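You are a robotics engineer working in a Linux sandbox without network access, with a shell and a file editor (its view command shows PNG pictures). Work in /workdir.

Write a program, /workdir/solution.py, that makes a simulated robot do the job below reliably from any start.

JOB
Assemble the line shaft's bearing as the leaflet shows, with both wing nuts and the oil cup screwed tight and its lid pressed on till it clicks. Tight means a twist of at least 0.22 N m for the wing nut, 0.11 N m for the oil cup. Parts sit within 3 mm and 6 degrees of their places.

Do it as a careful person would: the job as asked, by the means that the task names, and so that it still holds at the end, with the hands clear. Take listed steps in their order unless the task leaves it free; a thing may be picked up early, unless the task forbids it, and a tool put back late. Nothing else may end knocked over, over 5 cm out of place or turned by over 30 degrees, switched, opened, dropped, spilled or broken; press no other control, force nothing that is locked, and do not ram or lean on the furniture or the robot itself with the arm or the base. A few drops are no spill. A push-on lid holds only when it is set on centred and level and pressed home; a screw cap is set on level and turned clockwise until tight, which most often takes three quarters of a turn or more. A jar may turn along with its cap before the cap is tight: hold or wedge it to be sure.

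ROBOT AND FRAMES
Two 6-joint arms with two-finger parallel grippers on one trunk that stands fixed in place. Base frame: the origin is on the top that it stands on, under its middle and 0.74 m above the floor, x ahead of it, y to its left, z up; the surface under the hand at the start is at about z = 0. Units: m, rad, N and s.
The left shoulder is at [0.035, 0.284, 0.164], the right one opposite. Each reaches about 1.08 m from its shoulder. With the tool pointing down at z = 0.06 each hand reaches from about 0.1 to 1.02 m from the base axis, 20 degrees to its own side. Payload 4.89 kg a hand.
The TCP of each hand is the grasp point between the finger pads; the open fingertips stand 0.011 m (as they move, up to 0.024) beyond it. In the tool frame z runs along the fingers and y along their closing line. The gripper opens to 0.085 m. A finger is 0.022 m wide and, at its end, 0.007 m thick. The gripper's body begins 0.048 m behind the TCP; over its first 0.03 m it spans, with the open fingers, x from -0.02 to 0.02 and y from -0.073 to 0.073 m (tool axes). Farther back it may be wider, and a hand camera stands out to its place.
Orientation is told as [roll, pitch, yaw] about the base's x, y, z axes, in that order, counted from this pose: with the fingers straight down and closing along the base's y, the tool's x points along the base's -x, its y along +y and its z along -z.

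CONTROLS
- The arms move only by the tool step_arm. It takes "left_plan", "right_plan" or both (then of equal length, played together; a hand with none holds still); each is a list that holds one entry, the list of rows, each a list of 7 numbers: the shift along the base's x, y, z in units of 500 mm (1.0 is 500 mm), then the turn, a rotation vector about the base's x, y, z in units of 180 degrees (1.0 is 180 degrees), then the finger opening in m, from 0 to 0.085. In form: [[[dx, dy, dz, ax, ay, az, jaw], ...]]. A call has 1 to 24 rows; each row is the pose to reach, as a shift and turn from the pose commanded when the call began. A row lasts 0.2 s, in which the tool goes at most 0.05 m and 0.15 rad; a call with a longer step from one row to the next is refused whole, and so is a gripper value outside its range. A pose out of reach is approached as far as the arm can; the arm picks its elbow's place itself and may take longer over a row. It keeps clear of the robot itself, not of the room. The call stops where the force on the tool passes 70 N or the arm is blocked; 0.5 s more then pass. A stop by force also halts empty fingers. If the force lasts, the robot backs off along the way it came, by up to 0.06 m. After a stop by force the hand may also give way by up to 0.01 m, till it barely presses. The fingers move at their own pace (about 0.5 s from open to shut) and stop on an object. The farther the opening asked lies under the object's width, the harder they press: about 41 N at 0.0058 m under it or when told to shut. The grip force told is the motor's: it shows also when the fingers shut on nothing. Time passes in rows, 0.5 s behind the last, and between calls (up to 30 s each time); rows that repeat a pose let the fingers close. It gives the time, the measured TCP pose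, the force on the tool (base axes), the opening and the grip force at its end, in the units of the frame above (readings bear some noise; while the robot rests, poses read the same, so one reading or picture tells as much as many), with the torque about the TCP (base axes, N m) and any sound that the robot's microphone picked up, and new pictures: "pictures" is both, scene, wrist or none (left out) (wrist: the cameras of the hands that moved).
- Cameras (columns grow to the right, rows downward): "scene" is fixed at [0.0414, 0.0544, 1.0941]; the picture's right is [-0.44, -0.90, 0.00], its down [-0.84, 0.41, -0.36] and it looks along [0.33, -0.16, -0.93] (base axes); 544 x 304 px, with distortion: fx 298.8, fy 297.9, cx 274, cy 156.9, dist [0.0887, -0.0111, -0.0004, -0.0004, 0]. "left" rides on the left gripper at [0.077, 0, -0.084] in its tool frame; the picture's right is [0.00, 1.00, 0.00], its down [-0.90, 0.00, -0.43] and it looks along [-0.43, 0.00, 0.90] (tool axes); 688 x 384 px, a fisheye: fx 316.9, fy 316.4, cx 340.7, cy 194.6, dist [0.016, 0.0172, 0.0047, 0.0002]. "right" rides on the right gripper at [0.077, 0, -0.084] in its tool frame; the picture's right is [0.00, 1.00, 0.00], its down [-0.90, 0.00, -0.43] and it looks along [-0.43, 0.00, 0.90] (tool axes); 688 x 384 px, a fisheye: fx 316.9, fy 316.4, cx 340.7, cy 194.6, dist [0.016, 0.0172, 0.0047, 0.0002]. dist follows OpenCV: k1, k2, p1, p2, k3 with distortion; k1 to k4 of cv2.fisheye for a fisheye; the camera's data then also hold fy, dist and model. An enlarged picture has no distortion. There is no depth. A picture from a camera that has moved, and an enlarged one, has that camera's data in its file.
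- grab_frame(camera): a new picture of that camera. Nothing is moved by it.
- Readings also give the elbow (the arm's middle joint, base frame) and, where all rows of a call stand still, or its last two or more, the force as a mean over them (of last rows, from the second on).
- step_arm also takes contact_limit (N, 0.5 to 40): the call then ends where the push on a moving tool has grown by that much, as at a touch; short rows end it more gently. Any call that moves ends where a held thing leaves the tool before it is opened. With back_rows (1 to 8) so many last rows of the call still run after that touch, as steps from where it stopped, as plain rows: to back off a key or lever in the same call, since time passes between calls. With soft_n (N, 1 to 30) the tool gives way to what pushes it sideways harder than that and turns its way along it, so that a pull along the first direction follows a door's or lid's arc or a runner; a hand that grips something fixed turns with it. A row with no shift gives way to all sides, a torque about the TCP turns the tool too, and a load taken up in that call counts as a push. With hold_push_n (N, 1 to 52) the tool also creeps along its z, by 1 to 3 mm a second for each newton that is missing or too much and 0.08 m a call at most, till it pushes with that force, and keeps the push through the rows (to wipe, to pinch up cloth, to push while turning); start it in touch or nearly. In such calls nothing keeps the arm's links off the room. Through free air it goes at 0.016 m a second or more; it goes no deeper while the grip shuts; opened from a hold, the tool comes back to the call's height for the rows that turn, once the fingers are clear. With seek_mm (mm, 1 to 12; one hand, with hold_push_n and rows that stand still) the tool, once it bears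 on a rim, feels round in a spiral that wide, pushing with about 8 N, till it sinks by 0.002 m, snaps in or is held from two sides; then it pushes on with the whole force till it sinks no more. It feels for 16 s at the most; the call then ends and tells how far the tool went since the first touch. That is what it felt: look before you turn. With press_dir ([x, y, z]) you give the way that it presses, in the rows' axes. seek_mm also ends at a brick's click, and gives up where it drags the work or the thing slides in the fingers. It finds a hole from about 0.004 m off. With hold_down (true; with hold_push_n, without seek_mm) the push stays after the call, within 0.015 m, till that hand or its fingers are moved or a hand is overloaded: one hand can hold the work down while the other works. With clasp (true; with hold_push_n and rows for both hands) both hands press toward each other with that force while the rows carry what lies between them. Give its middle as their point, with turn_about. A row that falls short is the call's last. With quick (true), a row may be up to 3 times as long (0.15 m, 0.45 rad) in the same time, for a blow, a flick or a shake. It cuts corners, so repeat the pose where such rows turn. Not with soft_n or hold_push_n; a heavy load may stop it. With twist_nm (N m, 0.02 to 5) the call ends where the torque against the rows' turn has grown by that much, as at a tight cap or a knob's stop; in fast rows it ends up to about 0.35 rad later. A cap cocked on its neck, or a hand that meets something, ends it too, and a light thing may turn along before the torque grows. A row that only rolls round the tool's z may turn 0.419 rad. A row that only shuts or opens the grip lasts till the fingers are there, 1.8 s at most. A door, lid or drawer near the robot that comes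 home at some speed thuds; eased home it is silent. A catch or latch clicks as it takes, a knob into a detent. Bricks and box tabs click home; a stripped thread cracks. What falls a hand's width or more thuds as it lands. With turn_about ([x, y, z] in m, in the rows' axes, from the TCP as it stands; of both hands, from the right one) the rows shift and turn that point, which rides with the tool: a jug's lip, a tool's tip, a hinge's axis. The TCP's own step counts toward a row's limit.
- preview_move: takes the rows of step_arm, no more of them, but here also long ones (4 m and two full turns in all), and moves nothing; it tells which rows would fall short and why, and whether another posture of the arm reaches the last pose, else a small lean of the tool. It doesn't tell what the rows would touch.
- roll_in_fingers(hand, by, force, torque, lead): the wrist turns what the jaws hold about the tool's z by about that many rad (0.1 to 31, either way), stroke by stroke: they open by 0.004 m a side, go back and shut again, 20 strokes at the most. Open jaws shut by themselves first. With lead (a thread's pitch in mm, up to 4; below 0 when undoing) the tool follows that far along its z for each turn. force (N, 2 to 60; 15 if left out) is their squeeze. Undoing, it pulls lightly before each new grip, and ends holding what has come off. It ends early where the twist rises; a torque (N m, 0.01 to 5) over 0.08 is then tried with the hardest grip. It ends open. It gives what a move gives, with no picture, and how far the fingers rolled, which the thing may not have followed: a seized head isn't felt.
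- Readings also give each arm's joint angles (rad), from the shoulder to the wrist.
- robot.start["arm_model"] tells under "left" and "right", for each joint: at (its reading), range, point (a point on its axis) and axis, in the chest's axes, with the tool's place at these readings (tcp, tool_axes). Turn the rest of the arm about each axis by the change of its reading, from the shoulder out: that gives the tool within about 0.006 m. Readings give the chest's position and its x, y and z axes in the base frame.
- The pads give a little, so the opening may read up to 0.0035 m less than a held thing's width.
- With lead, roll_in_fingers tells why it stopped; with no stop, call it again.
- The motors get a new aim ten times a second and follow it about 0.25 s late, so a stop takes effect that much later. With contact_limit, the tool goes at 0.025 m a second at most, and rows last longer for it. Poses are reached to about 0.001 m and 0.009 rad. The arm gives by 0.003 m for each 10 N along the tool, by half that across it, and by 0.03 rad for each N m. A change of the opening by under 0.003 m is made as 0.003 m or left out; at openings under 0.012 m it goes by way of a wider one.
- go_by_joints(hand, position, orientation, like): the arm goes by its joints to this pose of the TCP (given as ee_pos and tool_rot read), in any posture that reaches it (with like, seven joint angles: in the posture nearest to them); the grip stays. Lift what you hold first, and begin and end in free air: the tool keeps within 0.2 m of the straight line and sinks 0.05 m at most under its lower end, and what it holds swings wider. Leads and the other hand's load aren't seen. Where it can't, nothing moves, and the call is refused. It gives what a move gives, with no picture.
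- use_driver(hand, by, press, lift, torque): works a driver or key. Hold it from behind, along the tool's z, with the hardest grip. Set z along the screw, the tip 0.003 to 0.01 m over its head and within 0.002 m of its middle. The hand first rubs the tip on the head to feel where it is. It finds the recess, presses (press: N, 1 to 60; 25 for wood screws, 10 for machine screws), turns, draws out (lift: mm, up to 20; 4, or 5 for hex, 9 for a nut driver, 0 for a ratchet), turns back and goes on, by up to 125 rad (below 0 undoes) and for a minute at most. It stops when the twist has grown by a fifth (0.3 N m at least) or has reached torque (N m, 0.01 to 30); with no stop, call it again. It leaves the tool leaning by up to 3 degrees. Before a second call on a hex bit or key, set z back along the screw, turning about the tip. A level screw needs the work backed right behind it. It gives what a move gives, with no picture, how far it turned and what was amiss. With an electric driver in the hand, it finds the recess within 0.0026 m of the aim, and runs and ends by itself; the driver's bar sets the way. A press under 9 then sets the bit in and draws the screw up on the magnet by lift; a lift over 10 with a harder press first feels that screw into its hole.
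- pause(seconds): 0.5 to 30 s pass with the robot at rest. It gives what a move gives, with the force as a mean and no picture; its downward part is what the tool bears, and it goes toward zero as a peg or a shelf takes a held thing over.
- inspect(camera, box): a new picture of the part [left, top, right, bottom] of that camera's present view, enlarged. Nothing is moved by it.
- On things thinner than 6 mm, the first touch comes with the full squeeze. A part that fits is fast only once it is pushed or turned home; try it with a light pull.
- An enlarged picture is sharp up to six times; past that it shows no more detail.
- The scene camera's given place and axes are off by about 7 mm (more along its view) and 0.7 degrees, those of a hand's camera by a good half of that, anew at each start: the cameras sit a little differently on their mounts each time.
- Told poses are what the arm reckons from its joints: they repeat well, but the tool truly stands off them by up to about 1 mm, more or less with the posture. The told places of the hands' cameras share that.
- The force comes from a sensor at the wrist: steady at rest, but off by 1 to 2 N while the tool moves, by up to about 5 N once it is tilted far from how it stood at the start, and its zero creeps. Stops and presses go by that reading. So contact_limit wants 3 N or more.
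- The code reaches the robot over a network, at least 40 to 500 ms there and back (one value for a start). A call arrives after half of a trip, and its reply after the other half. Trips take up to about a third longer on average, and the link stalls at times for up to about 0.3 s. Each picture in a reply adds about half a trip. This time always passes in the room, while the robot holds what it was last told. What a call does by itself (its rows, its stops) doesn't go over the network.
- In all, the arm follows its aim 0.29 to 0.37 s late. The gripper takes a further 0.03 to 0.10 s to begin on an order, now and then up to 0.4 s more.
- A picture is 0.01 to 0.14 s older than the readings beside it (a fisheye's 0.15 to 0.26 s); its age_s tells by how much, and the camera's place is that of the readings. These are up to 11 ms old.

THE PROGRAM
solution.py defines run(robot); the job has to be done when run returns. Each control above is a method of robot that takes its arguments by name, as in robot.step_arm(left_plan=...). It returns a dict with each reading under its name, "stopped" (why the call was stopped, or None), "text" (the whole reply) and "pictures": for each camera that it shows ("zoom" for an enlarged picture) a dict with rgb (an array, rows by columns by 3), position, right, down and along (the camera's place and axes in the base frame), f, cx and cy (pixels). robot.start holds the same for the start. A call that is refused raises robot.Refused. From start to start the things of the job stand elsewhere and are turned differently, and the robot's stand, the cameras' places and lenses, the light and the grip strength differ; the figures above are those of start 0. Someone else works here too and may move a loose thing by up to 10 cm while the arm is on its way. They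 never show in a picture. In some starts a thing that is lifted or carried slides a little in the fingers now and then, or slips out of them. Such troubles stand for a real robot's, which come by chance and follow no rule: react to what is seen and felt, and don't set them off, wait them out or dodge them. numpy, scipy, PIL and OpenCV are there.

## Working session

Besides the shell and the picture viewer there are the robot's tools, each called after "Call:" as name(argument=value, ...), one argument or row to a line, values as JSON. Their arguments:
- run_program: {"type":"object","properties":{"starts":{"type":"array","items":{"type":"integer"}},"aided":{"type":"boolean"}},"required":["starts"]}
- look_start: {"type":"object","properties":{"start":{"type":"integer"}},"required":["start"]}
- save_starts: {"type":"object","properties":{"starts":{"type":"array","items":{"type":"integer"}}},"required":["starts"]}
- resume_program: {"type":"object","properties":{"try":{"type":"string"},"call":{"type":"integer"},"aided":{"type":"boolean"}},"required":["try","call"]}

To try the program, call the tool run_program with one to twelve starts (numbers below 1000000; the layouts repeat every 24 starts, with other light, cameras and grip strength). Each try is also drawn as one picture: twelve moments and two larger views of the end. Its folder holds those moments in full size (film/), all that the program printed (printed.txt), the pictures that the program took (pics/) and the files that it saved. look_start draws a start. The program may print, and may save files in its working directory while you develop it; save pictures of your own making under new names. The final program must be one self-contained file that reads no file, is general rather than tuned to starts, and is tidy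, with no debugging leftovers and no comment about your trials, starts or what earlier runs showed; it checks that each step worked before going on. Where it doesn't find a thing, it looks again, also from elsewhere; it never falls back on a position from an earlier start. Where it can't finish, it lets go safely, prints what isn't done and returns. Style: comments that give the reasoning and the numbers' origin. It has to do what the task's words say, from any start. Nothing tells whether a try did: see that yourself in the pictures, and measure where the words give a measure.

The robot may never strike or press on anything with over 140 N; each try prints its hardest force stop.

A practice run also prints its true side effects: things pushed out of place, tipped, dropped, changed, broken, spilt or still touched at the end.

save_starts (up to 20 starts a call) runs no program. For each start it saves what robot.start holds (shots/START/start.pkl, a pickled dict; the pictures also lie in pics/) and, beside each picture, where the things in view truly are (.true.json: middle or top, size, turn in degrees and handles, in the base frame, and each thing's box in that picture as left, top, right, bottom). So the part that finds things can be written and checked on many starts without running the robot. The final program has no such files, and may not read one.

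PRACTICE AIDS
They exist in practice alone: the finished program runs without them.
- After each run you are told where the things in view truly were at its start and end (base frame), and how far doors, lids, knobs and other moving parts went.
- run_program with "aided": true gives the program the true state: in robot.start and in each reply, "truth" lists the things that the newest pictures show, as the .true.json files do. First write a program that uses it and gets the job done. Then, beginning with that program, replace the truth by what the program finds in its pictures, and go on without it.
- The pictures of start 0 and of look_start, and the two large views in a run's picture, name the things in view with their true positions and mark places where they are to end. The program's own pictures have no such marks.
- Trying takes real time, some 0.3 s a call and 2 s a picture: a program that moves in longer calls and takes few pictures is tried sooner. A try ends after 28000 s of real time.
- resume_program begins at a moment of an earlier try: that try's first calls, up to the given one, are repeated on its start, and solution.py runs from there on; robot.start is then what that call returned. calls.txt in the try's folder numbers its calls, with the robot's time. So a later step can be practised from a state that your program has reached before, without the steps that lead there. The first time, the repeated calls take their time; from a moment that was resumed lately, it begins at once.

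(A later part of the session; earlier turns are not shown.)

```bash
cd /workdir && cat dev/p6_*.py dev/p7_*.py
```

```text
# ------------------------------------------------------------ finding things

BINS = 8  # edge directions told apart in the search
UNSEEN = 0.35  # what an edge counts for where a view can't tell
# Merits of finds in wide pictures; the last is just worth a closer look.
CERTAIN, SURE, LIKELY, DOUBTFUL = 0.63, 0.52, 0.42, 0.34
FLOOR = 0.005  # halfway between the table's top and the boards'
MIDDLE_HEIGHT = 0.011  # a lying part's middle is about so far above what it lies on


def plan_view(view, corner, cell, size, height, others=()):
    """The picture thrown on a level plane, rows along x and columns along y; and the part of
    it that is not hidden."""
    fine = np.linalg.norm(view.eye - (*corner + cell * np.array(size) / 2, height)) / view.f
    level = int(np.clip(np.log2(cell / fine) + 0.3, 0, 3))
    i, j = np.meshgrid(np.arange(size[0]), np.arange(size[1]), indexing='ij')
    points = np.stack([corner[0] + cell * i, corner[1] + cell * j, height + 0 * i], -1)
    image = sample(view.image(level), view.project(points) / 2 ** level)
    seen = view.sees(points[2::5, 2::5], others)
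    return image, cv2.resize(seen.astype(np.uint8), size[::-1], interpolation=cv2.INTER_NEAREST) > 0


def edge_maps(view, corner, cell, size, height, others):
    """For each direction, how clear an edge across it lies near each cell of a level plane."""
    image, seen = plan_view(view, corner, cell / 2, (2 * size, 2 * size), height, others)
    gx, gy = colour_slopes(image)
    xx, xy, yy = ((a * b).sum(-1) for a, b in ((gx, gx), (gx, gy), (gy, gy)))
    strength = np.sqrt(xx + yy)
    maps = []
    for a in circle(2 * BINS)[:BINS]:
        c, s = np.float32(np.cos(a)), np.float32(np.sin(a))
        normal = s * s * xx + 2 * s * c * xy + c * c * yy
        sides = [cv2.warpAffine(strength, np.float32([[1, 0, k * s], [0, 1, k * c]]), strength.shape)
                 for k in (-1, 1)]
        clear = (normal / (xx + yy + 1e-9)) ** 4 * normal / (normal + FAINT ** 2)
        clear *= strength >= np.maximum(*sides)
        # The poses tried are some way apart, so an edge also counts, for less, further off.
        clear = np.max([share * cv2.dilate(clear, cv2.getStructuringElement(cv2.MORPH_ELLIPSE, (k, k)))
                        for share, k in ((1.0, 3), (0.8, 5), (0.45, 7))], 0)
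        maps.append(np.where(seen, clear, UNSEEN)[::2, ::2])
    return np.uint8(255 * np.array(maps))


@functools.cache
def attitudes(kind):
    """The rotations in which a thing may lie, and the height of its middle over its foot."""
    shape = shapes()[kind]
    if shape.radius > 0.1:
        R = turn(circle(90)[:90 // shape.fold, None] * Z)
    else:
        up = np.vstack([sphere(330), Z, -Z])  # the room's z in the part's frame, 11 degrees apart
        around = np.arctan2(up[:, 1], up[:, 0]) % (2 * np.pi)
        up = up[around < 2 * np.pi / shape.fold] if shape.fold else (
            heading(np.linspace(-0.5, 0.5, 21) * np.pi)[:, [0, 2, 1]])
        up = up[up[:, 2] > -0.01] if shape.flips else up
        tilts = np.swapaxes(frame(Y + 0.01 * X, up)[:, :3, :3], 1, 2)
        R = (turn(circle(36)[:, None] * Z)[:, None] @ tilts).reshape(-1, 3, 3)
    height = -(R[:, 2] @ (shape.skin - shape.middle).T).min(1)
    lying = height < height.min() + 0.035  # a long part may lean on something, but not stand on end
    return R[lying], height[lying]


def search(kind, views, around, span, others=(), floor=FLOOR, count=8):
    """Rough poses of a thing with its middle within 'span' of a place, the likeliest first.

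    Its edges, in every attitude, are slid over the pictures' edges. Its foot is taken to be
    within 5 mm of 'floor'."""
    shape = shapes()[kind]
    R, height = attitudes(kind)
    cell = max(shape.radius / 24, 0.9 * MM)
    level = floor + np.median(height + R[:, 2] @ (shape.points.mean(0) - shape.middle))
    rises = (-0.005, 0.0, 0.005)
    slants = [(around[:2] - v.eye[:2]) / (v.eye[2] - level) for v in views]
    inner, spare = int(span / cell) + 1, int(np.abs(slants).max() * rises[-1] / cell) + 1
    reach = inner + spare
    size = 2 * (reach + int(1.5 * shape.radius / cell))
    corner = around[:2] - cell * size / 2
    maps = [np.lib.stride_tricks.sliding_window_view(
        edge_maps(view, corner, cell, size, level, others), (2 * reach + 1,) * 2, (1, 2)) for view in views]

    def best_places(R, middles):
        """For each attitude its highest score, and the shift that gives it."""
        totals = np.zeros((len(R), len(rises), 2 * inner + 1, 2 * inner + 1), np.float32)
        for view, windows, slant in zip(views, maps, slants):
            sights = (np.einsum('nij,ni->nj', R, view.eye - middles) @ shape.SIGHTS.T).argmax(1)
            k, length = (np.array(a) for a in zip(*map(shape.sketch, sights)))
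            rays = (shape.points[k] - shape.middle) @ R.transpose(0, 2, 1) + middles[:, None] - view.eye
            across = np.cross(shape.tangent[k] @ R.transpose(0, 2, 1), rays)
            bins = np.rint(np.arctan2(across[..., 1], across[..., 0]) * BINS / np.pi).astype(int) % BINS
            spots = view.eye[:2] + rays[..., :2] * (level - view.eye[2]) / rays[..., 2:]
            cells = np.clip(np.rint((spots - corner) / cell).astype(int) - reach, 0, size - 2 * reach - 1)
            sums = np.zeros((len(R), 2 * reach + 1, 2 * reach + 1), np.uint16)
            for n in range(k.shape[1]):
                sums += windows[bins[:, n], cells[:, n, 0], cells[:, n, 1]]
            # Of two equally clear outlines the longer one explains more.
            score = (sums / np.float32(255 * k.shape[1]) - UNSEEN) * np.float32(length ** 0.5)[:, None, None]
            for n, rise in enumerate(rises):
                i, j = spare + np.rint(slant * rise / cell).astype(int)
                totals[:, n] += score[:, i:i + 2 * inner + 1, j:j + 2 * inner + 1]
        flat = totals.reshape(len(R), -1)
        rise, i, j = np.unravel_index(flat.argmax(1), totals.shape[1:])
        return np.c_[flat.max(1), (i - inner) * cell, (j - inner) * cell, np.take(rises, rise)]

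    middles = np.c_[np.tile(around[:2], (len(R), 1)), floor + height]
    best = np.vstack([best_places(R[k:k + 200], middles[k:k + 200]) for k in range(0, len(R), 200)])
    order = np.argsort(-best[:, 0])[:400]
    poses, found = pose(R[order], middles[order] + best[order, 1:]) @ shift(-shape.middle), []
    while len(poses) and len(found) < count:
        found.append(poses[0])
        poses = poses[shape.apart(poses[0], poses) > 0.35 * shape.radius]
    return found


def best_fit(kind, poses, views, reaches, others, enough=1.0):
    """The best of the fits that begin at these poses, or the first that matches well enough."""
    tried = []
    for T in poses:
        tried.append(Thing(kind, T))
        fit(tried[-1:], views, reaches, others)
        if tried[-1].match > enough:
            break
    return max(tried, key=lambda t: t.match)


def nudged(T, centre, moves):
    """A pose, and the same after each of the moves (spin or shift, vector) either way, made
    in the frame 'centre'."""
    return [T] + [centre @ move(sign * by) @ inv(centre) @ T for move, by in moves for sign in (1, -1)]


def locate(kind, views, around, span, others=(), floor=FLOOR, count=8):
    """The thing near a place, as the views show it best."""
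    cell = max(shapes()[kind].radius / 24, 0.9 * MM)
    best = best_fit(kind, search(kind, views, around, span, others, floor, count), views,
                    [3 * cell, 2.5 * cell, 2 * cell, 1.5 * cell, 1.5 * MM, 1.2 * MM], others)
    fit([best], views, [1.2 * MM, 0.9 * MM, 0.9 * MM], others)
    return best


# Typical colours, as log(red / green) and log(green / blue).
HUES = {'gold': (0.45, 1.15), 'copper': (0.85, 0.85), 'steel': (0.17, 0.22), 'boxwood': (0.2, 0.53),
        'green': (-0.17, 0.4), 'table': (0.41, 0.73), 'board': (0.03, 0.31)}
MADE_OF = {'brass': 'gold', 'shaft': 'steel', 'spacer': 'boxwood', 'yoke': 'green', 'nut': 'gold',
           'cup': 'gold', 'lid': 'copper'}


def hue(rgb):
    return -np.diff(np.log(rgb + 6.0), axis=-1)


def clues(views, known, low, high):
    """Places in a rectangle where the views show edges of many directions that no known thing
    explains, just above the table and the boards; each with how much of each colour lies there."""
    corner, cell, height = np.array(low), 1.5 * MM, FLOOR + MIDDLE_HEIGHT
    size = tuple(np.rint((high - corner) / cell).astype(int).tolist())
    tall = [t for t in known if t.kind == 'leaflet']
    total, weight = np.zeros(size + (1 + len(HUES),), np.float32), np.zeros(size, np.float32)
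    for view in views:
        image, seen = plan_view(view, corner, cell, size, height, tall)
        seen = cv2.erode(seen.astype(np.float32), np.ones((7, 7)))
        explained = np.zeros(size, np.uint8)
        for thing in known:
            pixels = view.project(apply(thing.T, Edges(view, thing.shape, thing.T, most=9999).points))
            for i, j in np.rint((view.ground(pixels, height)[:, :2] - corner) / cell).astype(int).tolist():
                cv2.circle(explained, (j, i), 3, 1, -1)
        gx, gy = colour_slopes(image)
        xx, xy, yy = ((a * b).sum(-1) for a, b in ((gx, gx), (gx, gy), (gy, gy)))
        scale = seen * (1 - explained) / (xx + yy + (2 * FAINT) ** 2)
        edgy = (xx + yy) * scale
        xx, xy, yy = (cv2.GaussianBlur(m * scale, (0, 0), 6) for m in (xx, xy, yy))
        cornered = (xx + yy) / 2 - np.hypot((xx - yy) / 2, xy)
        nearest = np.square(hue(image)[..., None, :] - np.float32(list(HUES.values()))).sum(-1).argmin(-1)
        colours = cv2.GaussianBlur(np.eye(len(HUES), dtype=np.float32)[nearest] * edgy[..., None], (0, 0), 9)
        trust = cv2.GaussianBlur(seen, (0, 0), 6) ** 2
        total += np.dstack([cornered, colours]) * trust[..., None]
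        weight += trust
    total /= weight[..., None] + 0.3
    peaks = np.argwhere((total[..., 0] == ndimage.maximum_filter(total[..., 0], 17)) & (total[..., 0] > 0.06))
    return [(np.r_[corner + cell * p, height], dict(zip(HUES, total[(*p,)][0] * total[(*p,)][1:])))
            for p in peaks]


def colour_fits(thing, views):
    """How well the colour within the thing's outline suits what it is made of, 0 to 1."""
    shape = thing.shape
    inner = shape.low + np.random.default_rng(0).random((1500, 3)) * (shape.high - shape.low)
    inner = apply(thing.T, inner[shape.distance(inner) < -MM])
    hues = [hue(sample(v.rgb, v.project(inner)[None])[0])[v.sees(inner)] for v in views]
    if not sum(map(len, hues)):
        return 0.0
    off = np.median(np.concatenate(hues), 0) - HUES[MADE_OF[thing.kind]]
    return np.exp(-np.sum(np.square(off / (0.4, 0.6))))


def search_span(kind):
    """How far a part's middle may be from a clue that one of its ends gave."""
    return 0.005 + 0.65 * shapes()[kind].radius


def ledges(pedestal, things, spacing):
    """Places, so far apart, just above all that a part may rest on if it has fallen on the
    pedestal or against it."""
    middle = pedestal.middle
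    x, y, z = np.meshgrid(*[np.arange(-0.16, 0.16, 0.004)] * 2, np.arange(0.16, -0.003, -0.002), indexing='ij')
    columns = np.stack([x + middle[0], y + middle[1], z], -1).reshape(-1, z.shape[-1], 3)
    tops = columns[np.arange(len(columns)), np.argmax(distance_from(things, columns, MM) < 0, 1)]
    tops, places = tops[pedestal.distance(tops * (1, 1, 0)) < 0.02], []
    while len(tops):
        places.append(tops[np.argmax(tops[:, 2])])
        tops = tops[np.linalg.norm((tops - places[-1]) / (spacing, spacing, 0.007), axis=1) > 1]
    return np.array(places) + MIDDLE_HEIGHT * Z


def candidate(kind, views, known, place, doubt):
    """What the best three views show of such a part at a place, with its merit: a list of one
    or none. 'doubt' tells how often a place has been tried in vain."""
    probes = place + 0.012 * np.array([X, -X, Y, -Y, Z])
    showing = [v for v in views if v.sees(probes, known).mean() > 0.5]
    near = sorted(showing, key=lambda v: np.linalg.norm(v.eye - place) ** 2 / (v.eye - place)[2])[:3]
    if len(near) < 2:
        return []
    thing = locate(kind, near, place, search_span(kind), known, place[2] - MIDDLE_HEIGHT, 4)
    merit = thing.match * colour_fits(thing, near) ** 0.5 * min(1.0, thing.shown) ** 0.5
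    thing.merit = merit - 0.08 * doubt(thing.middle)
    return [thing] if merit > DOUBTFUL and rests(thing, known) else []


def lacking(wanted, things):
    return list((collections.Counter(wanted) - collections.Counter(t.kind for t in things)).elements())


def choose(found, wanted, known):
    """The finds that make up the wanted parts best. A large one counts for more, as a small
    one may be just a piece of it."""
    chosen = []
    for thing in sorted(found, key=lambda t: (0.3 - t.merit) * t.shape.radius ** 0.5):
        if thing.kind in lacking(wanted, chosen) and not any(overlap(thing, t) for t in chosen + known):
            chosen.append(thing)
    return chosen


def identify(views, known, wanted, places, found, doubt):
    """Add to 'found' what may be a wanted part among the clues, those of a fitting colour first."""
    tries = sorted(((amounts[colour], colour, tuple(place)) for place, amounts in places
                    for colour in {MADE_OF[kind] for kind in wanted}), reverse=True)
    chosen, tried = choose(found, wanted, known), collections.Counter()
    for _, colour, place in tries:
        place, kinds = np.array(place), [kind for kind in wanted if MADE_OF[kind] == colour]
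        sure, likely = ([t for t in chosen if t.merit > least] for least in (SURE, LIKELY))
        # The poorer a part's finds are so far, the more clues are tried.
        patience = 30 if lacking(kinds, likely) else 10 if lacking(kinds, sure) else 0
        if tried[colour] < patience and all(
                t.distance(place + np.outer([-0.008, 0, 0.008], Z)).min() > 0.007 for t in sure):
            tried[colour] += 1
            for kind in dict.fromkeys(kinds):
                found += candidate(kind, views, known, place, doubt)
            chosen = choose(found, wanted, known)


def rests(thing, known):
    """Whether a part lies on the table or on a known thing, neither floating nor sunk in."""
    return (-0.006 < distance_from(known, apply(thing.T, thing.shape.skin)).min() < 0.01
            and distance_from_unseen(known, thing.middle) > 0)


def overlap(a, b):
    """Whether two things could not both be where they are."""
    depth = -min(a.distance(apply(b.T, b.shape.skin)).min(), b.distance(apply(a.T, a.shape.skin)).min())
    return depth > 0.004 or (np.linalg.norm(a.middle - b.middle) < 0.01 and b.kind in MADE_OF)


# ----------------------------------------------------------- choosing a grasp

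def stretch(a, b):
    """Points on a line in a part's x-z plane, in mm."""
    return np.linspace((a[0], 0, a[1]), (b[0], 0, b[1]), 9) * MM


def cross_patch(half, low, high):
    return np.vstack([stretch((-half, (low + high) / 2), (half, (low + high) / 2)), stretch((0, low), (0, high))])


# Where the pads can take each part: the directions of closing (degrees round its z axis from
# its y axis), the width there in mm, and the patch that should lie between the pads.
PINCHES = {
    'brass': [([0], 51.8, cross_patch(7, -23, -14)), ([90], 38, cross_patch(8, -7, -1))],
    'shaft': [([0], 25, stretch((0, -9), (0, 9)))],
    'spacer': [([0], 26, stretch((0, 1), (0, 11)))],
    'yoke': [(range(0, 180, 45), 27, stretch((0, 24), (0, 38))), ([0], 39.4, cross_patch(9, 10, 20))],
    'nut': [([0], 18.5, stretch((0, 3), (0, 11))), ([90], 43.8, stretch((0, 12.5), (0, 21)))],
    'cup': [(range(0, 60, 15), 29.8, stretch((0, 19), (0, 37)))],
    'lid': [([0], 14, stretch((0, 13), (0, 20))), ([0], 32, stretch((0, 6.5), (0, 8.5)))],
}
PAD_HALF = 0.011
PARTING = 0.07  # how far a hand stands back from a part in the other hand


class Grasps:
    """The ways to hold a kind of part. tools[twin, way, variant] is the tool's pose in the
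    part's frame: a way is a pinch and a slant of the fingers, and its variants differ in
    where on the pads the part lies."""

    def __init__(self, kind):
        shape = shapes()[kind]
        beyond, aside = (a.ravel() * MM for a in np.meshgrid(np.arange(0, 12.1, 1.5), [0, -4, 4, -7, 7]))
        tools, widths, costs, axial = [], [], [], []
        for directions, width, patch in PINCHES[kind]:
            width, middle = width * MM, patch.mean(0)
            for direction, slant in itertools.product(np.radians(directions), circle(24)):
                facing = spin(direction * Z) @ shift(middle) @ spin(slant * Y) @ pose(DOWN)
                T = facing @ shift(np.c_[aside, 0 * aside, beyond - fingertip(width)])
                on_pad = apply(inv(T) @ spin(direction * Z), patch)
                inside = np.minimum(fingertip(width) - on_pad[..., 2], PAD_HALF + MM - np.abs(on_pad[..., 0]))
                cover = np.clip((inside - MM) / (3 * MM), 0, 1).mean(1)
                # Only the pads may touch the part, and only where they are meant to.
                skin = apply(inv(T), shape.skin)
                free = ((gripper_distance(width, skin, skip=4).min(1) > 2 * MM)
                        & (shape.distance(apply(T, pad_points(width, 7))).min(1) > -1.1 * MM)
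                        & (shape.distance(apply(T, pad_points(width + 2 * RELEASE, 7))).min(1) > 1.5 * MM))
                cost = np.where(free & (cover > 0.35), 2 * (1 - cover) + 30 * np.abs(aside) + 10 * beyond, np.inf)
                if np.isfinite(cost).any():
                    tools.append(T), widths.append(width), costs.append(cost)
                    axial.append((slant == 0) & (aside == 0) & (width == PINCHES[kind][0][1] * MM))
        self.tools = shape.twins()[:, None, None] @ np.array(tools)
        self.width, self.cost, self.axial = np.array(widths), np.array(costs), np.array(axial)


grasps = functools.cache(Grasps)


@functools.cache
def pad_points(jaw, across=3):
    """Points on the ends of the two pads."""
    x, y, z = np.meshgrid(np.linspace(-PAD_HALF, PAD_HALF, across), [0, 0.007], np.linspace(0, 0.02, across))
    one = np.c_[x.ravel(), y.ravel() + jaw / 2, fingertip(jaw) - z.ravel()]
    return np.vstack([one, one * (1, -1, 1)])


def hand_gap(tool, jaw, things):
    """The least distance of the hand from the table and the things."""
    least = distance_from(things, apply(tool, gripper_points(jaw)), 0.01).min()
    for thing in things:
        if thing.distance(tool[:3, 3]) < 0.15:
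            least = min(least, gripper_distance(jaw, apply(inv(tool) @ thing.T, thing.shape.skin)).min())
    return least


def tightness(room):
    """The cost of passing so close to something. The arm's own error is about 1 mm."""
    return np.where(room > 0.4 * MM, np.maximum(0, 1 - room / (4 * MM)) ** 2, np.inf)


def rate_roughly(arm, kind, T, things, spare):
    """The cost of every grasp on a part at this pose, by reach, slant and room for the pads."""
    table = grasps(kind)
    tools = T @ table.tools
    tilt = angle(tools[:, :, 0, :3, 2], -Z)
    cost = np.where((tilt < 1.25)[..., None], table.cost + 1.2 * tilt[..., None] ** 2, np.inf)
    q = arm.solve(tools[:, :, 0])
    with np.errstate(invalid='ignore'):
        body = np.nan_to_num(arm.self_clearance(arm.spheres(q)[1]), nan=-1)
    cost += np.where(body > -0.01, 40 * np.maximum(0, 0.025 - body), np.inf)[..., None]
    for width in set(table.width):
        k = np.isfinite(cost) & (table.width == width)[:, None]
        if k.any():
            points = np.vstack([pad_points(width), pad_points(width + 2 * spare)])
            cost[k] += tightness(distance_from(things, apply(tools[k], points), 0.005).min(1))
    return cost


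def rate_closely(arm, tool, width, spare, things, part):
    """The cost of coming in along the fingers with so much spare opening a side, and shutting."""
    way = np.array([back(tool, by) for by in (0, 0.012, 0.025, STAND_OFF)])
    q = arm.solve(way)
    if np.isnan(q).any() or arm.shunned(q).any():
        return np.inf
    body, links, _ = arm.clearances(q, things, arm.other.solve(arm.other.rest))
    if body.min() < -0.01 or links.min() < 0.008:
        return np.inf
    jaw = min(WIDE, width + 2 * spare)
    room = min([hand_gap(tool, width, things)] + [hand_gap(T, jaw, things + [part] * bool(part)) for T in way])
    return float(tightness(room)) + 40 * max(0, 0.025 - body.min())


Pick = collections.namedtuple('Pick', 'cost arm grasp width spare')


def best_ways(cost, count):
    """Indices of the cheapest grasps, one variant of each way."""
    variant, least = cost.argmin(-1), cost.min(-1)
    order = np.argsort(least, axis=None)[:count]
    return [(t, w, variant[t, w]) for t, w in zip(*np.unravel_index(order, least.shape)) if np.isfinite(least[t, w])]


def shunning(tools, failed):
    """The cost of coming as a try did that failed."""
    return sum(1.5 * np.exp(-np.square(tools - tool)[..., :3, :3].sum((-1, -2)) / 0.3) for tool in failed)


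def checked(arm, part, things, candidates):
    """Those of the candidates (cost, grasp, width) that the whole arm has room for, one by one."""
    for cost, grasp, width in candidates:
        extra, spare = min((rate_closely(arm, part.T @ grasp, width, s, things, part), s) for s in SPARES)
        if np.isfinite(extra):
            yield Pick(cost + extra, arm, grasp, width, spare)


def picks(arm, part, things, failed, later):
    """The ways for an arm to pick a part up, roughly the best first; 'later' is what each will
    cost afterwards."""
    table = grasps(part.kind)
    cost = rate_roughly(arm, part.kind, part.T, things, SPARES[1]) + later
    cost += shunning(part.T @ table.tools, failed)
    return checked(arm, part, things, [(cost[k], table.tools[k], table.width[k[1]])
                                       for k in best_ways(cost, 150)])


def rough_picks(arm, part, things, failed):
    """Any pinches that will lift a part out of a tight spot, worked out from its shape: the
    pads must meet it at two opposite places that lie well within their faces."""
    points = apply(part.T, part.shape.points[::1 + len(part.shape.points) // 900]) - part.middle
    downs = [np.sin(s) * heading(a) - np.cos(s) * Z for s in (0, 0.25, 0.5) for a in circle(8 if s else 1)]
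    aside, deep = (a.reshape(-1, 1) * MM for a in np.meshgrid(np.arange(-12, 13, 3), np.arange(4, 24)))
    found = []
    for T in frame(heading(circle(24))[:, None], downs, part.middle).reshape(-1, 4, 4):
        x, y, z = (points @ T[:3, :3]).T
        tip = z.min() + deep
        within = np.minimum(PAD_HALF - np.abs(x - aside), tip - z)
        spots, reach, inset = [], [], []
        for side in (-y, y):
            out = np.where(within > 0, side, -1)
            touching = out > out.max(1, keepdims=True) - 0.4 * MM
            spots.append(touching @ np.c_[x, z] / touching.sum(1, keepdims=True))
            reach.append(out.max(1))
            inset.append(np.where(touching, within, 0).max(1))
        width, inset = np.round(sum(reach), 3), np.minimum(*inset)
        skew = np.linalg.norm(spots[0] - spots[1], axis=1) / np.maximum(width, MM)
        good = (inset > 1.5 * MM) & (skew < 0.3) & (width > 0.004) & (width < 0.07)
        cost = 4 * skew + 20 * np.abs(sum(spots)[:, 0]) + 2 * tightness(inset) + angle(T[:3, 2], -Z) ** 2
        for k in np.flatnonzero(good)[np.argsort(cost[good])]:
            tool = T @ shift([aside[k, 0], (reach[1][k] - reach[0][k]) / 2, tip[k, 0] - fingertip(width[k])])
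            pads = np.vstack([pad_points(width[k]), pad_points(width[k] + 2 * SPARES[1])])
            extra = tightness(distance_from(things, apply(tool, pads), 0.005).min())
            if np.isfinite(extra):
                found.append((cost[k] + extra + shunning(tool, failed), inv(part.T) @ tool, width[k]))
                break
    return sorted(itertools.islice(checked(arm, part, things, sorted(found, key=first)[:100]), 5), key=first)


def hands_apart(giver, taker):
    """The least gap between two hands on one part, while one comes in and the other leaves."""
    least = np.inf
    for a, b in ((giver, taker), (taker, giver)):
        points = np.vstack([gripper_points(a.width + 2 * SPARES[1]) - by * Z for by in (0, 0.02)]
                           + [gripper_points(a.width)])
        least = min(least, gripper_distance(b.width, apply(inv(b.grasp) @ a.grasp, points[::2])).min())
    return least


def meeting(giver, taker, part, things):
    """The cost of the best pose in the air for a part to change hands in, and that pose. It is
    kept low, near and over a free spot, in case the part falls."""
    line = unit(giver.grasp[:3, 2] - taker.grasp[:3, 2])
    own = frame(taker.grasp[:3, 0] + 0.1 * taker.grasp[:3, 1], line, part.shape.middle)
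    towards = -np.sign(giver.arm.base[1])
    lines = unit([(x, towards, z) for x in (-0.6, 0, 0.6) for z in (-0.4, 0, 0.4)])
    places = np.array(list(itertools.product((0.28, 0.36, 0.44), (-0.2, -0.1, 0, 0.1, 0.2), (0.14, 0.19, 0.26))))
    poses = shift(places)[:, None, None] @ frame(X, lines)[:, None] @ spin(circle(12)[:, None] * Z) @ inv(own)
    poses = poses.reshape(-1, 4, 4)
    q = [pick.arm.solve(back(poses @ pick.grasp, by)) for pick in (giver, taker) for by in (0, PARTING)]
    valid = ~np.isnan(q).any((0, 2))
    poses, q = poses[valid], np.array(q)[:, valid]
    middles = apply(poses, part.shape.middle)
    cost = (4 * middles[:, 2] + np.linalg.norm(middles - part.middle, axis=1)
            + 0.5 * (distance_from(things, middles * (1, 1, 0) + 0.04 * Z) < 0.03)
            + sum(0.5 * (a[:, 4] - np.pi / 2) ** 2 + 0.05 * np.abs(a[:, 5]) for a in q[::2]))
    order = np.argsort(cost)[:900]
    for batch in np.array_split(order, len(order) // 30 + 1):
        good = np.ones(len(batch), bool)
        for pick, postures in zip((giver, giver, taker, taker), q[:, batch]):
            if good.any():
                body, links, hand = pick.arm.clearances(postures[good], things, pick.arm.other.solve(pick.arm.other.rest))
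                good[good] = (body > 0.02) & (links > 0.035) & (hand > 0.035)
        a, b = (pick.arm.spheres(postures[batch])[1] for pick, postures in zip((giver, taker), q[::2]))
        apart = np.linalg.norm(a[:, :, None] - b[:, None], axis=-1) - Arm.RADII[:, None] - Arm.RADII
        apart[:, 36:, 36:] = np.inf  # the hands themselves are checked by their boxes
        for k in batch[good & (apart.min((1, 2)) > 0.04)]:
            return cost[k], poses[k]
    return np.inf, None
```

```bash
cd /workdir && sed -n 1,420p dev/p8_*.py
```

```text
# ------------------------------------------------------------------ the steps

class Step:
    """One part and where it goes: on which step's part, and at which pose (mm) in its frame.
    It comes straight down from 'hover' above that, and the first grip ends 'short' of it."""

    def __init__(self, name, kind, on, place, hover, attitude=np.eye(3), short=0):
        self.name, self.kind, self.on = name, kind, on
        self.place = pose(attitude, np.array(place) * MM)
        self.hover, self.short = hover * MM, short * MM
        self.part, self.done = None, False

    @property
    def target(self):
        return self.on.part.T @ self.place

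    def above(self, height):
        return shift(height * Z) @ self.target

    def misfit(self, part):
        """How far a part is beside and above the place, and how far it is turned out of it."""
        off = part.middle - apply(self.target, part.shape.middle)
        if self.kind in TIGHT:  # a screwed part may end at any turn
            turned = angle(part.T[:3, 2], Z)
        else:
            turned = min(gap(part.T, T)[1] for T in self.target @ part.shape.twins(120))
        return np.linalg.norm(off[:2]), off[2], turned

    def begun(self, part):
        """Whether a part sits on the place, even if it is not yet screwed or pressed home."""
        beside, above, turned = self.misfit(part)
        return beside < 0.003 and -0.003 < above < self.short + 0.003 and turned < np.radians(8)

    def home(self, part):
        """Within the task's 3 mm and 6 degrees, less a margin for what the cameras may miss."""
        beside, above, turned = self.misfit(part)
        return np.hypot(beside, above) < 0.0024 and turned < np.radians(5)


def leaflet_steps():
    """The pedestal and the leaflet's steps, in its order. The heights are those of the stacked
    parts; nuts, cup and lid stop short where their thread or rim first touches."""
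    base = Step('pedestal', 'pedestal', None, (0, 0, 0), 0)
    yoke = Step('yoke', 'yoke', base, (0, 0, 77.4), 29)
    cup = Step('oil cup', 'cup', yoke, (0, 0, 33.4), 10, short=4.2)
    studs = (('first', -60), ('second', 60))
    return base, [
        Step('lower half brass', 'brass', base, (0, 0, 65.2), 25),
        # The fingers must reach past the shaft's middle, which will lie level with the
        # brass's top. So it is let go just above its groove.
        Step('shaft', 'shaft', base, (0, 0, 64.8), 22, turn(np.pi / 2 * X), short=4.5),
        Step('upper half brass', 'brass', base, (0, 0, 65.5), 22, DOWN),
        *[Step(f'{nth} spacer', 'spacer', base, (x, 0, 66), 40) for nth, x in studs],
        yoke,
        *[Step(f'{nth} wing nut', 'nut', base, (x, 0, 89.8), 16, short=9.3) for nth, x in studs],
        cup,
        Step('lid', 'lid', cup, (0, 0, 32.5), 11, short=3.2)]


TIGHT = {'nut': 0.22, 'cup': 0.11}  # N m, from the task


# ------------------------------------------------------------------- looking

FLAT = (1e-3, 1e-3, 0.2, 0.03, 0.03, 3e-4)  # the leeway of what stands flat on the table,
STEADY = (1e-3, 1e-3, 0.01, 0.002, 0.002, 3e-4)  # of that once it has been measured,
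SEATED = (0.01, 0.01, 0.02, 0.0015, 0.0015, 0.001)  # and of a mounted part
# A thing that is where it is believed to be matches by 0.65 to 0.95, a wrong one by about 0.3.
CLEAR, FAIR = 0.52, 0.42


class Lookout:
    """Knows where things are, and keeps that up to date."""

    def __init__(self, robot):
        self.things = []
        self.sought = []  # where the present step's part has been looked for closely
        self.arms = left, right = [Arm(robot, name, self.things) for name in ('left', 'right')]
        left.other, right.other = right, left
        self.base, self.steps = leaflet_steps()
        self.surveys, self.stale = 0, True

    def others(self, thing):
        return [t for t in self.things if t is not thing]

    def assembly(self):
        return [s.part for s in (self.base, *self.steps) if s.part]

    def loose(self, kind):
        return [t for t in self.things if t.kind == kind and t not in self.assembly()]

    def doubt(self, place):
        return sum(np.linalg.norm(place - tried) < 0.02 for tried in self.sought)

    def nearest_arm(self, thing):
        return min(self.arms, key=lambda a: np.linalg.norm(a.base - thing.middle))

    def ride_along(self):
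        """What is mounted goes where the pedestal goes."""
        for step in self.steps:
            if step.done:
                twins = spin(circle(120)[:, None] * Z) if step.kind in TIGHT else step.part.shape.twins(60)
                step.part.T = min(step.target @ twins, key=lambda T: gap(T, step.part.T)[1])

    def confirm(self, kind, T, view, reach, others):
        """How well a thing still shows where it is believed to be."""
        check = Thing(kind, T, (0.02, 0.02, 0.02, reach, reach, MM))
        fit([check], [view], reach * np.array([2, 1.5, 1, 1]), others)
        return check.match

    def aim_camera(self, arm, eye, at, yaw, half):
        arm.jaw = WIDE
        arm.travel(frame(heading(np.array(yaw)), at - eye, eye) @ inv(LENS))
        arm.pause(SETTLE)
        return arm.picture(at, half)

    def overview(self, arm, stations):
        """Wide pictures from above everything on the table. The stations (eye, middle of the
        picture, yaw) are given for the left arm. Each new survey looks from somewhere else."""
        views, mirror = [], np.array([1, -arm.side, 1])
        aside = 0.05 * heading(np.array(2.1 * self.surveys)) * bool(self.surveys)
        arm.other.park()
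        for eye, at, yaw in stations:
            with contextlib.suppress(Trouble):
                views.append(self.aim_camera(arm, (np.r_[eye, 0.42] + aside) * mirror,
                                             (np.r_[at, 0] + aside) * mirror, -arm.side * yaw, 1.0))
        return views

    def place_standing(self, kind, views, around, span):
        """Find a large thing that stands flat on the table, and enter it."""
        known = [t for t in self.things if t.kind == kind]
        poses = search(kind, views, np.array(around), span, floor=0, count=4) + [t.T for t in known]
        found = [Thing(kind, shift(-T[2, 3] * Z) @ T, FLAT) for T in poses]
        for thing in found:
            riders = [Thing(t.kind, thing.T @ inv(known[0].T) @ t.T)
                      for t in self.assembly()[1:] if kind == 'pedestal']
            # The cameras may sit some millimetres off their given places.
            fit([thing], views, np.array([20, 16, 12, 10, 8, 6, 4, 3, 3]) * MM, riders, wobble=3 * MM)
        best = max(found, key=lambda t: t.match)
        if best.match < CLEAR:
            raise Trouble(f'the {kind} is not found')
        if not known:
            self.things.append(best)
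            return best
        known[0].T = min(best.T @ best.shape.twins(), key=lambda T: gap(T, known[0].T)[1])
        known[0].leeway = FLAT
        return known[0]

    def measure_pedestal(self, views):
        """Fit the pedestal closely and, while it is bare, the cameras' true mounts with it."""
        pedestal, bare = self.base.part, len(self.assembly()) == 1
        mounts = [arm.mount for arm in self.arms]
        fit([pedestal], views, np.array([12, 10, 8, 6, 5, 4, 3, 3, 2, 2, 1.5, 1.5, 1.2, 1.2, 1.2]) * MM,
            self.assembly(), calibrate=bare)
        self.ride_along()
        if (len({v.arm for v in views}) < 2 or min(
                self.confirm('pedestal', pedestal.T, v, 1.5 * MM, self.assembly()[1:]) for v in views) < CLEAR):
            for arm, mount in zip(self.arms, mounts):
                arm.mount = mount
            raise Trouble('the pictures of the pedestal do not agree')

    def find_parts(self, kind, wide, near):
        """Enter the loose parts. While there is doubt about one of this kind, it is also sought
        on the assembly, where it may have fallen, and further off, where it may have rolled."""
        wanted, found = lacking([s.kind for s in self.steps], self.things), []
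        feet = [(arm.base[:2], 0.085) for arm in self.arms] + [((0, 0), 0.11)]

        def search_table(views):
            places = [(place, amounts) for place, amounts in clues(views, self.things, (0, -0.68), (0.72, 0.68))
                      if distance_from_unseen(self.things, place) > 0
                      and all(np.linalg.norm(place[:2] - at) > radius for at, radius in feet)]
            identify(views, self.things, wanted, places, found, self.doubt)

        def merit():
            return max([t.merit for t in choose(found, wanted, self.things) if t.kind == kind], default=0)

        search_table(wide)
        if merit() < SURE:
            last = (self.sought or [self.base.part.middle])[-1]
            for place in sorted(ledges(self.base.part, self.things, search_span(kind)),
                                key=lambda p: np.linalg.norm((p - last)[:2])):
                if merit() < CERTAIN:
                    found += candidate(kind, near, self.things, place, self.doubt)
        for arm in self.arms:
            if merit() < LIKELY:
                search_table(wide + self.overview(arm, [
                    ((0.5, 0.42), (0.62, 0.4), 0), ((0.6, 0.34), (0.62, 0.42), 1.0),
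                    ((0.32, 0.46), (0.12, 0.5), -1.57), ((0.3, 0.1), (0.08, 0.14), -2.4)]))
        self.things += choose(found, wanted, self.things)

    def survey(self, kind):
        """Find everything on the table, and above all a part of this kind."""
        wide, near = [], []
        try:
            for arm in self.arms:
                views = self.overview(arm, [((0.28, 0.40), (0.30, 0.38), 0), ((0.40, 0.30), (0.33, 0.31), -1.57),
                                            ((0.34, 0.04), (0.31, 0.06), -2.4), ((0.22, 0.12), (0.36, 0.12), 0.3)])
                if not wide:
                    self.base.part = self.place_standing('pedestal', views[-2:], (0.3, 0), 0.22)
                    self.ride_along()
                    self.place_standing('leaflet', views, (0.56, 0), 0.24)
                self.place_standing(arm.name + ' board', views, (0.3, -0.28 * arm.side), 0.2)
                middle = self.base.part.middle
                for sight, yaw in (((0.5, 0, -1), 0), ((0, 0, -1), 1.4), ((0, -0.8, -1), -1.57)):
                    eye = middle - 0.28 * unit(sight) * (1, -arm.side, 1)
                    with contextlib.suppress(Trouble):
                        near.append(self.aim_camera(arm, eye, middle, -arm.side * yaw, 0.135))
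                wide += views
        finally:
            self.surveys += 1
        self.measure_pedestal(near)
        standing = [t for t in self.things if t.kind not in MADE_OF]
        fit([t for t in standing if t is not self.base.part], wide, np.array([10, 8, 6, 4, 3, 3]) * MM)
        for thing in standing:
            thing.leeway = STEADY
        self.things[:] = standing + self.assembly()[1:]
        self.find_parts(kind, wide, near)
        self.stale = False

    def glance(self, arm):
        """Make sure that the tall things, which the arms steer round, still stand where they did."""
        arm.other.park()
        pedestal, leaflet = self.base.part, self.loose('leaflet')[0]
        # The fingers fill the picture's far part, so it is aimed just past the leaflet's foot.
        at = apply(leaflet.T, -0.085 * X)
        view = self.aim_camera(arm, np.array([at[0] - 0.15, at[1] - 0.03 * arm.side, 0.48]), at, 0.0, 1.0)
        self.stale = (self.confirm('pedestal', pedestal.T, view, 3 * MM, self.assembly()[1:]) < CLEAR
                      or self.confirm('leaflet corners', leaflet.T, view, 4 * MM, self.assembly()) < CLEAR)

    def two_looks(self, arm, point, half, slants):
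        """Close pictures from two sides."""
        arm.other.park()
        arm.jaw = WIDE
        view = arm.look(point, half, slants=slants)
        return [view, arm.look(point, half, slants=slants, cost=lambda tools: 10.0 * (
            angle(apply(tools, LENS[:3, 3]) - point, view.eye - point) < 0.5))]

    def examine(self, part):
        """Measure closely how a loose part lies. One that isn't there is struck off."""
        middle, others = part.middle, self.others(part)
        floor = max(FLOOR, apply(part.T, part.shape.skin)[:, 2].min())
        # One that has been found here again is seen from other sides, and judged more mildly.
        again = self.doubt(middle)
        self.sought.append(middle)
        self.things.remove(part)
        self.stale = True
        views = self.two_looks(self.nearest_arm(part), middle, part.shape.radius + 0.03,
                               (0.45, 0.7) if again % 2 else (0, 0.3, 0.55))
        for span in (0.014, 0.035):
            seen = locate(part.kind, views, middle, span, others, floor)
            # A fit may catch on a highlight or a shadow, so it is also begun from round about.
            poses = nudged(seen.T, shift(seen.middle), [(spin, 0.1 * v) for v in (Z, X, Y)]
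                           + [(shift, 0.004 * v) for v in (X, Y)]) + [part.T]
            seen = max(seen, best_fit(part.kind, poses, views, np.array([4, 3, 2, 1.5, 1.2, 0.9]) * MM, others, 0.7),
                       key=lambda t: t.match)
            if (seen.match > max(FAIR, CLEAR - 0.04 * again) and rests(seen, others)
                    and not any(overlap(seen, t) for t in others)):
                part.T, part.leeway, self.stale = seen.T, seen.leeway, False
                self.things.append(part)
                # Where a board's edge runs matters to a millimetre if the fingers pass by it.
                beside = [t for t in others if 'board' in t.kind and t.distance(part.middle) < 0.04]
                fit([part, *beside], views, np.array([3, 2, 1.5, 1.2, 1, 1]) * MM, self.things)
                return views
        raise Trouble(f'the {part.kind} is not where it was')

    def gauge(self, arm, views, mate=None):
        """Measure how the part lies in the hand, where it may have turned or slid; and from the
        same pictures where its mate is."""
        part = arm.held
        arm.check_load()
        poses = nudged(part.T, arm.tool @ shift((fingertip(arm.span) - 0.006) * Z), [
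            (spin, 0.15 * Y), (shift, 0.004 * Z), (shift, 0.005 * X), (spin, 0.25 * Z), (spin, 0.35 * Y),
            (shift, 0.008 * Z)])
        part.T = best_fit(part.kind, poses, views, np.array([4, 3, 2.5, 2, 1.5, 1.2]) * MM, self.others(part), 0.7).T
        fit([part] + [mate] * bool(mate), views, np.array([3, 2.5, 2, 1.5, 1.2, 0.9, 0.9]) * MM, self.things)
        if mate and mate.match < FAIR:
            self.stale = True
            raise Trouble(f'the {mate.kind} is not where it was')
        if part.match < FAIR:
            raise Trouble(f'the {part.kind} is not seen in the hand')
        arm.grip = inv(arm.tool) @ part.T

    def inspect(self, arm, step):
        """Measure how the step's part sits on its mate. One that is not on its place at all
        counts as loose again."""
        part, mate = step.part, step.on.part
        place = apply(step.target, part.shape.middle)
        views = self.two_looks(arm, place, max(part.shape.radius + 0.02, 0.05), (0.55, 0.8))
        turns = circle(24)[:24 // part.shape.fold] if step.kind in TIGHT else [0]
        twin = min(part.shape.twins(), key=lambda T: gap(step.target @ T, part.T)[1])
        poses = [step.above(up) @ twin @ spin(a * Z) for up in np.arange(0, step.short + 0.0051, 0.005) for a in turns]
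        best = best_fit(step.kind, poses, views, np.array([5, 4, 3, 2, 1.5, 1.2]) * MM, self.others(part))
        part.T, part.leeway = best.T, best.leeway
        fit([part, mate], views, np.array([2.5, 2, 1.5, 1.2, 1, 1]) * MM, self.things)
        if mate.match < FAIR:
            self.stale = True
            raise Trouble(f'the {mate.kind} is not where it was')
        if part.match < FAIR or not step.begun(part):
            step.part = None
            raise Trouble(f'the {step.name} is not on its place')


# ------------------------------------------------------------------- handling

FIRM = 0.014  # asked for so much less than a thing's width, the jaws give their full force
FORK = 0.024  # the opening at which the fingers straddle a nut's hub
SLACK = 0.7  # how far they then turn before their edges meet its wings
SWEEP = np.pi + SLACK + 0.4  # the wrist's turn for one stroke and for tightening at its end


class Handler(Lookout):
    """Picks parts up, passes them from hand to hand and puts them down."""

    def __init__(self, robot):
        super().__init__(robot)
        self.tried = []  # the tool's poses in this step's earlier picks
        self.moved = 0  # how often its part has been laid elsewhere to get a grasp on it

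    def wound_up(self, arm, tool, axis, things):
        """The cost of the best roll about a screw's axis to begin strokes from, and the tool there."""
        tools = screwed(tool, axis, circle(32))
        q = arm.solve(tools)
        valid = ~np.isnan(q).any(1) & ~arm.shunned(q)
        room = np.full(32, -1.0)
        body, links, _ = arm.clearances(q[valid], things, arm.other.solve(arm.other.rest))
        room[valid] = np.minimum(body, links - 0.01)
        strokes = (np.arange(32)[:, None] + np.arange(int(SWEEP / circle(32)[1]) + 2)) % 32
        rolls, room = q[strokes, 5], room[strokes].min(1)
        cost = 40 * np.maximum(0, 0.03 - room) + 0.1 * np.abs(rolls).max(1)
        cost = np.where((room > 0) & (np.abs(np.diff(rolls)) < 1).all(1), cost, np.inf)
        return cost.min(), tools[cost.argmin()]

    def placing(self, arm, step, part, grip, width):
        """The cost of the best tool pose that sets the part, held so, in its place; and that pose."""
        ghost, things = Thing(step.kind, step.above(step.short)), self.others(part)
        tools = ghost.T @ part.shape.twins() @ inv(grip)
        if step.kind in TIGHT:
            ways = [self.wound_up(arm, tools[0], ghost.T[:3, 3], things)]
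        else:
            # The camera should face away from the other arm, which watches from the far side.
            ways = zip(0.1 * np.abs(arm.solve(tools)[:, 5]) + 0.4 * (1 + arm.side * tools[:, 1, 0]), tools)
        found = [(np.inf, None)]
        for cost, tool in sorted((way for way in ways if way[0] < np.inf), key=first):
            ghost.T = tool @ grip
            cost += rate_closely(arm, tool, width, RELEASE, things, ghost)
            if cost < np.inf and not np.isnan(arm.solve(shift((step.hover + 0.05) * Z) @ tool)).any():
                found.append((cost, tool))
            if len(found) > 3:
                break
        return min(found, key=first)

    def plan(self, step, part):
        """The pick and, if the part has to change hands, the second grasp and where; or None."""
        table, things, plans, later = grasps(step.kind), self.others(part), [], {}
        for arm in self.arms:
            cost = rate_roughly(arm, step.kind, step.above(step.short), things, RELEASE).min(0)
            # What is turned or pressed home has to be held along its axis.
            later[arm] = np.where(table.axial | (step.kind not in (*TIGHT, 'lid')), cost, np.inf)
            far = 3 * np.linalg.norm(arm.base - part.middle)
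            direct = ((pick.cost + far + self.placing(arm, step, part, inv(pick.grasp), pick.width)[0], pick, None, None)
                      for pick in picks(arm, part, things, self.tried, later[arm] - np.minimum(table.cost, 9)))
            plans += itertools.islice((plan for plan in direct if plan[0] < np.inf), 5)
        # No hand-over is cheaper than this, so a direct plan below it ends the search.
        if min(map(first, plans), default=np.inf) > 6.5:
            near = self.nearest_arm(part)
            plans += (self.plan_passes(near, step, part, later[near.other])
                      or self.plan_passes(near.other, step, part, later[near]))
        best = min(plans, key=first, default=[np.inf])
        return best[1:] if best[0] < np.inf else None

    def plan_passes(self, arm, step, part, later):
        """Plans in which this arm picks the part up and the other mounts it."""
        table, things = grasps(step.kind), self.others(part)
        takers = []
        for _, w, v in best_ways(later[None], 5):
            cost = later[w, v] + self.placing(arm.other, step, part, inv(table.tools[0, w, v]), table.width[w])[0]
            takers += [Pick(cost, arm.other, T, table.width[w], SPARES[1])
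                       for T in table.tools[:, w, v] if cost < np.inf]
        if not takers:
            return []

        def crowding(spread):
            """The hands need a right angle between them, and are best at about 125 degrees."""
            return np.where(spread > 1.4, 0.5 * (spread - 2.2) ** 2, np.inf)

        spreads = angle(table.tools[:, :, :1, None, :3, 2], np.array([t.grasp[:3, 2] for t in takers]))
        pairs, plans = [], []
        for giver in itertools.islice(picks(arm, part, things, self.tried, crowding(spreads).min(-1)), 16):
            for taker in takers:
                cost = giver.cost + taker.cost + crowding(angle(giver.grasp[:3, 2], taker.grasp[:3, 2]))
                if cost < np.inf and (room := hands_apart(giver, taker)) > 1.5 * MM:
                    pairs.append((cost + tightness(room), giver, taker))
        for cost, giver, taker in sorted(pairs, key=first)[:12]:
            extra, where = meeting(giver, taker, part, things)
            if where is not None:
                plans.append((cost + extra + 2, giver, taker, where))
            if len(plans) == 3:
                break
        return plans

    def take(self, pick, part, tool):
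        """Come in along the fingers, feeling for anything in the way, and shut them on the part."""
        arm = pick.arm
        arm.set_jaw(pick.width + 2 * pick.spare)
        arm.arrive(back(tool, 0.025))
        left = arm.feel_to(tool, 0.003)
        if left > 0.002:
            arm.withdraw()
            raise Trouble(f'the fingers met something on the way to the {part.kind}')
        if left > 0.1 * MM:  # they touch the table, and reach further as they shut
            arm.line(back(arm.aim, 0.7 * MM))
        arm.set_jaw(pick.width - FIRM)
        arm.pause(0.5)
        # The pads' give takes up to 3.5 mm off the reading.
        if not -0.0045 < arm.width - pick.width < 0.003 or arm.width < 0.002:
            arm.set_jaw(max(arm.width, pick.width) + 2 * pick.spare)
            arm.withdraw()
            raise Trouble(f'the fingers did not shut on the {part.kind} as they should')
```

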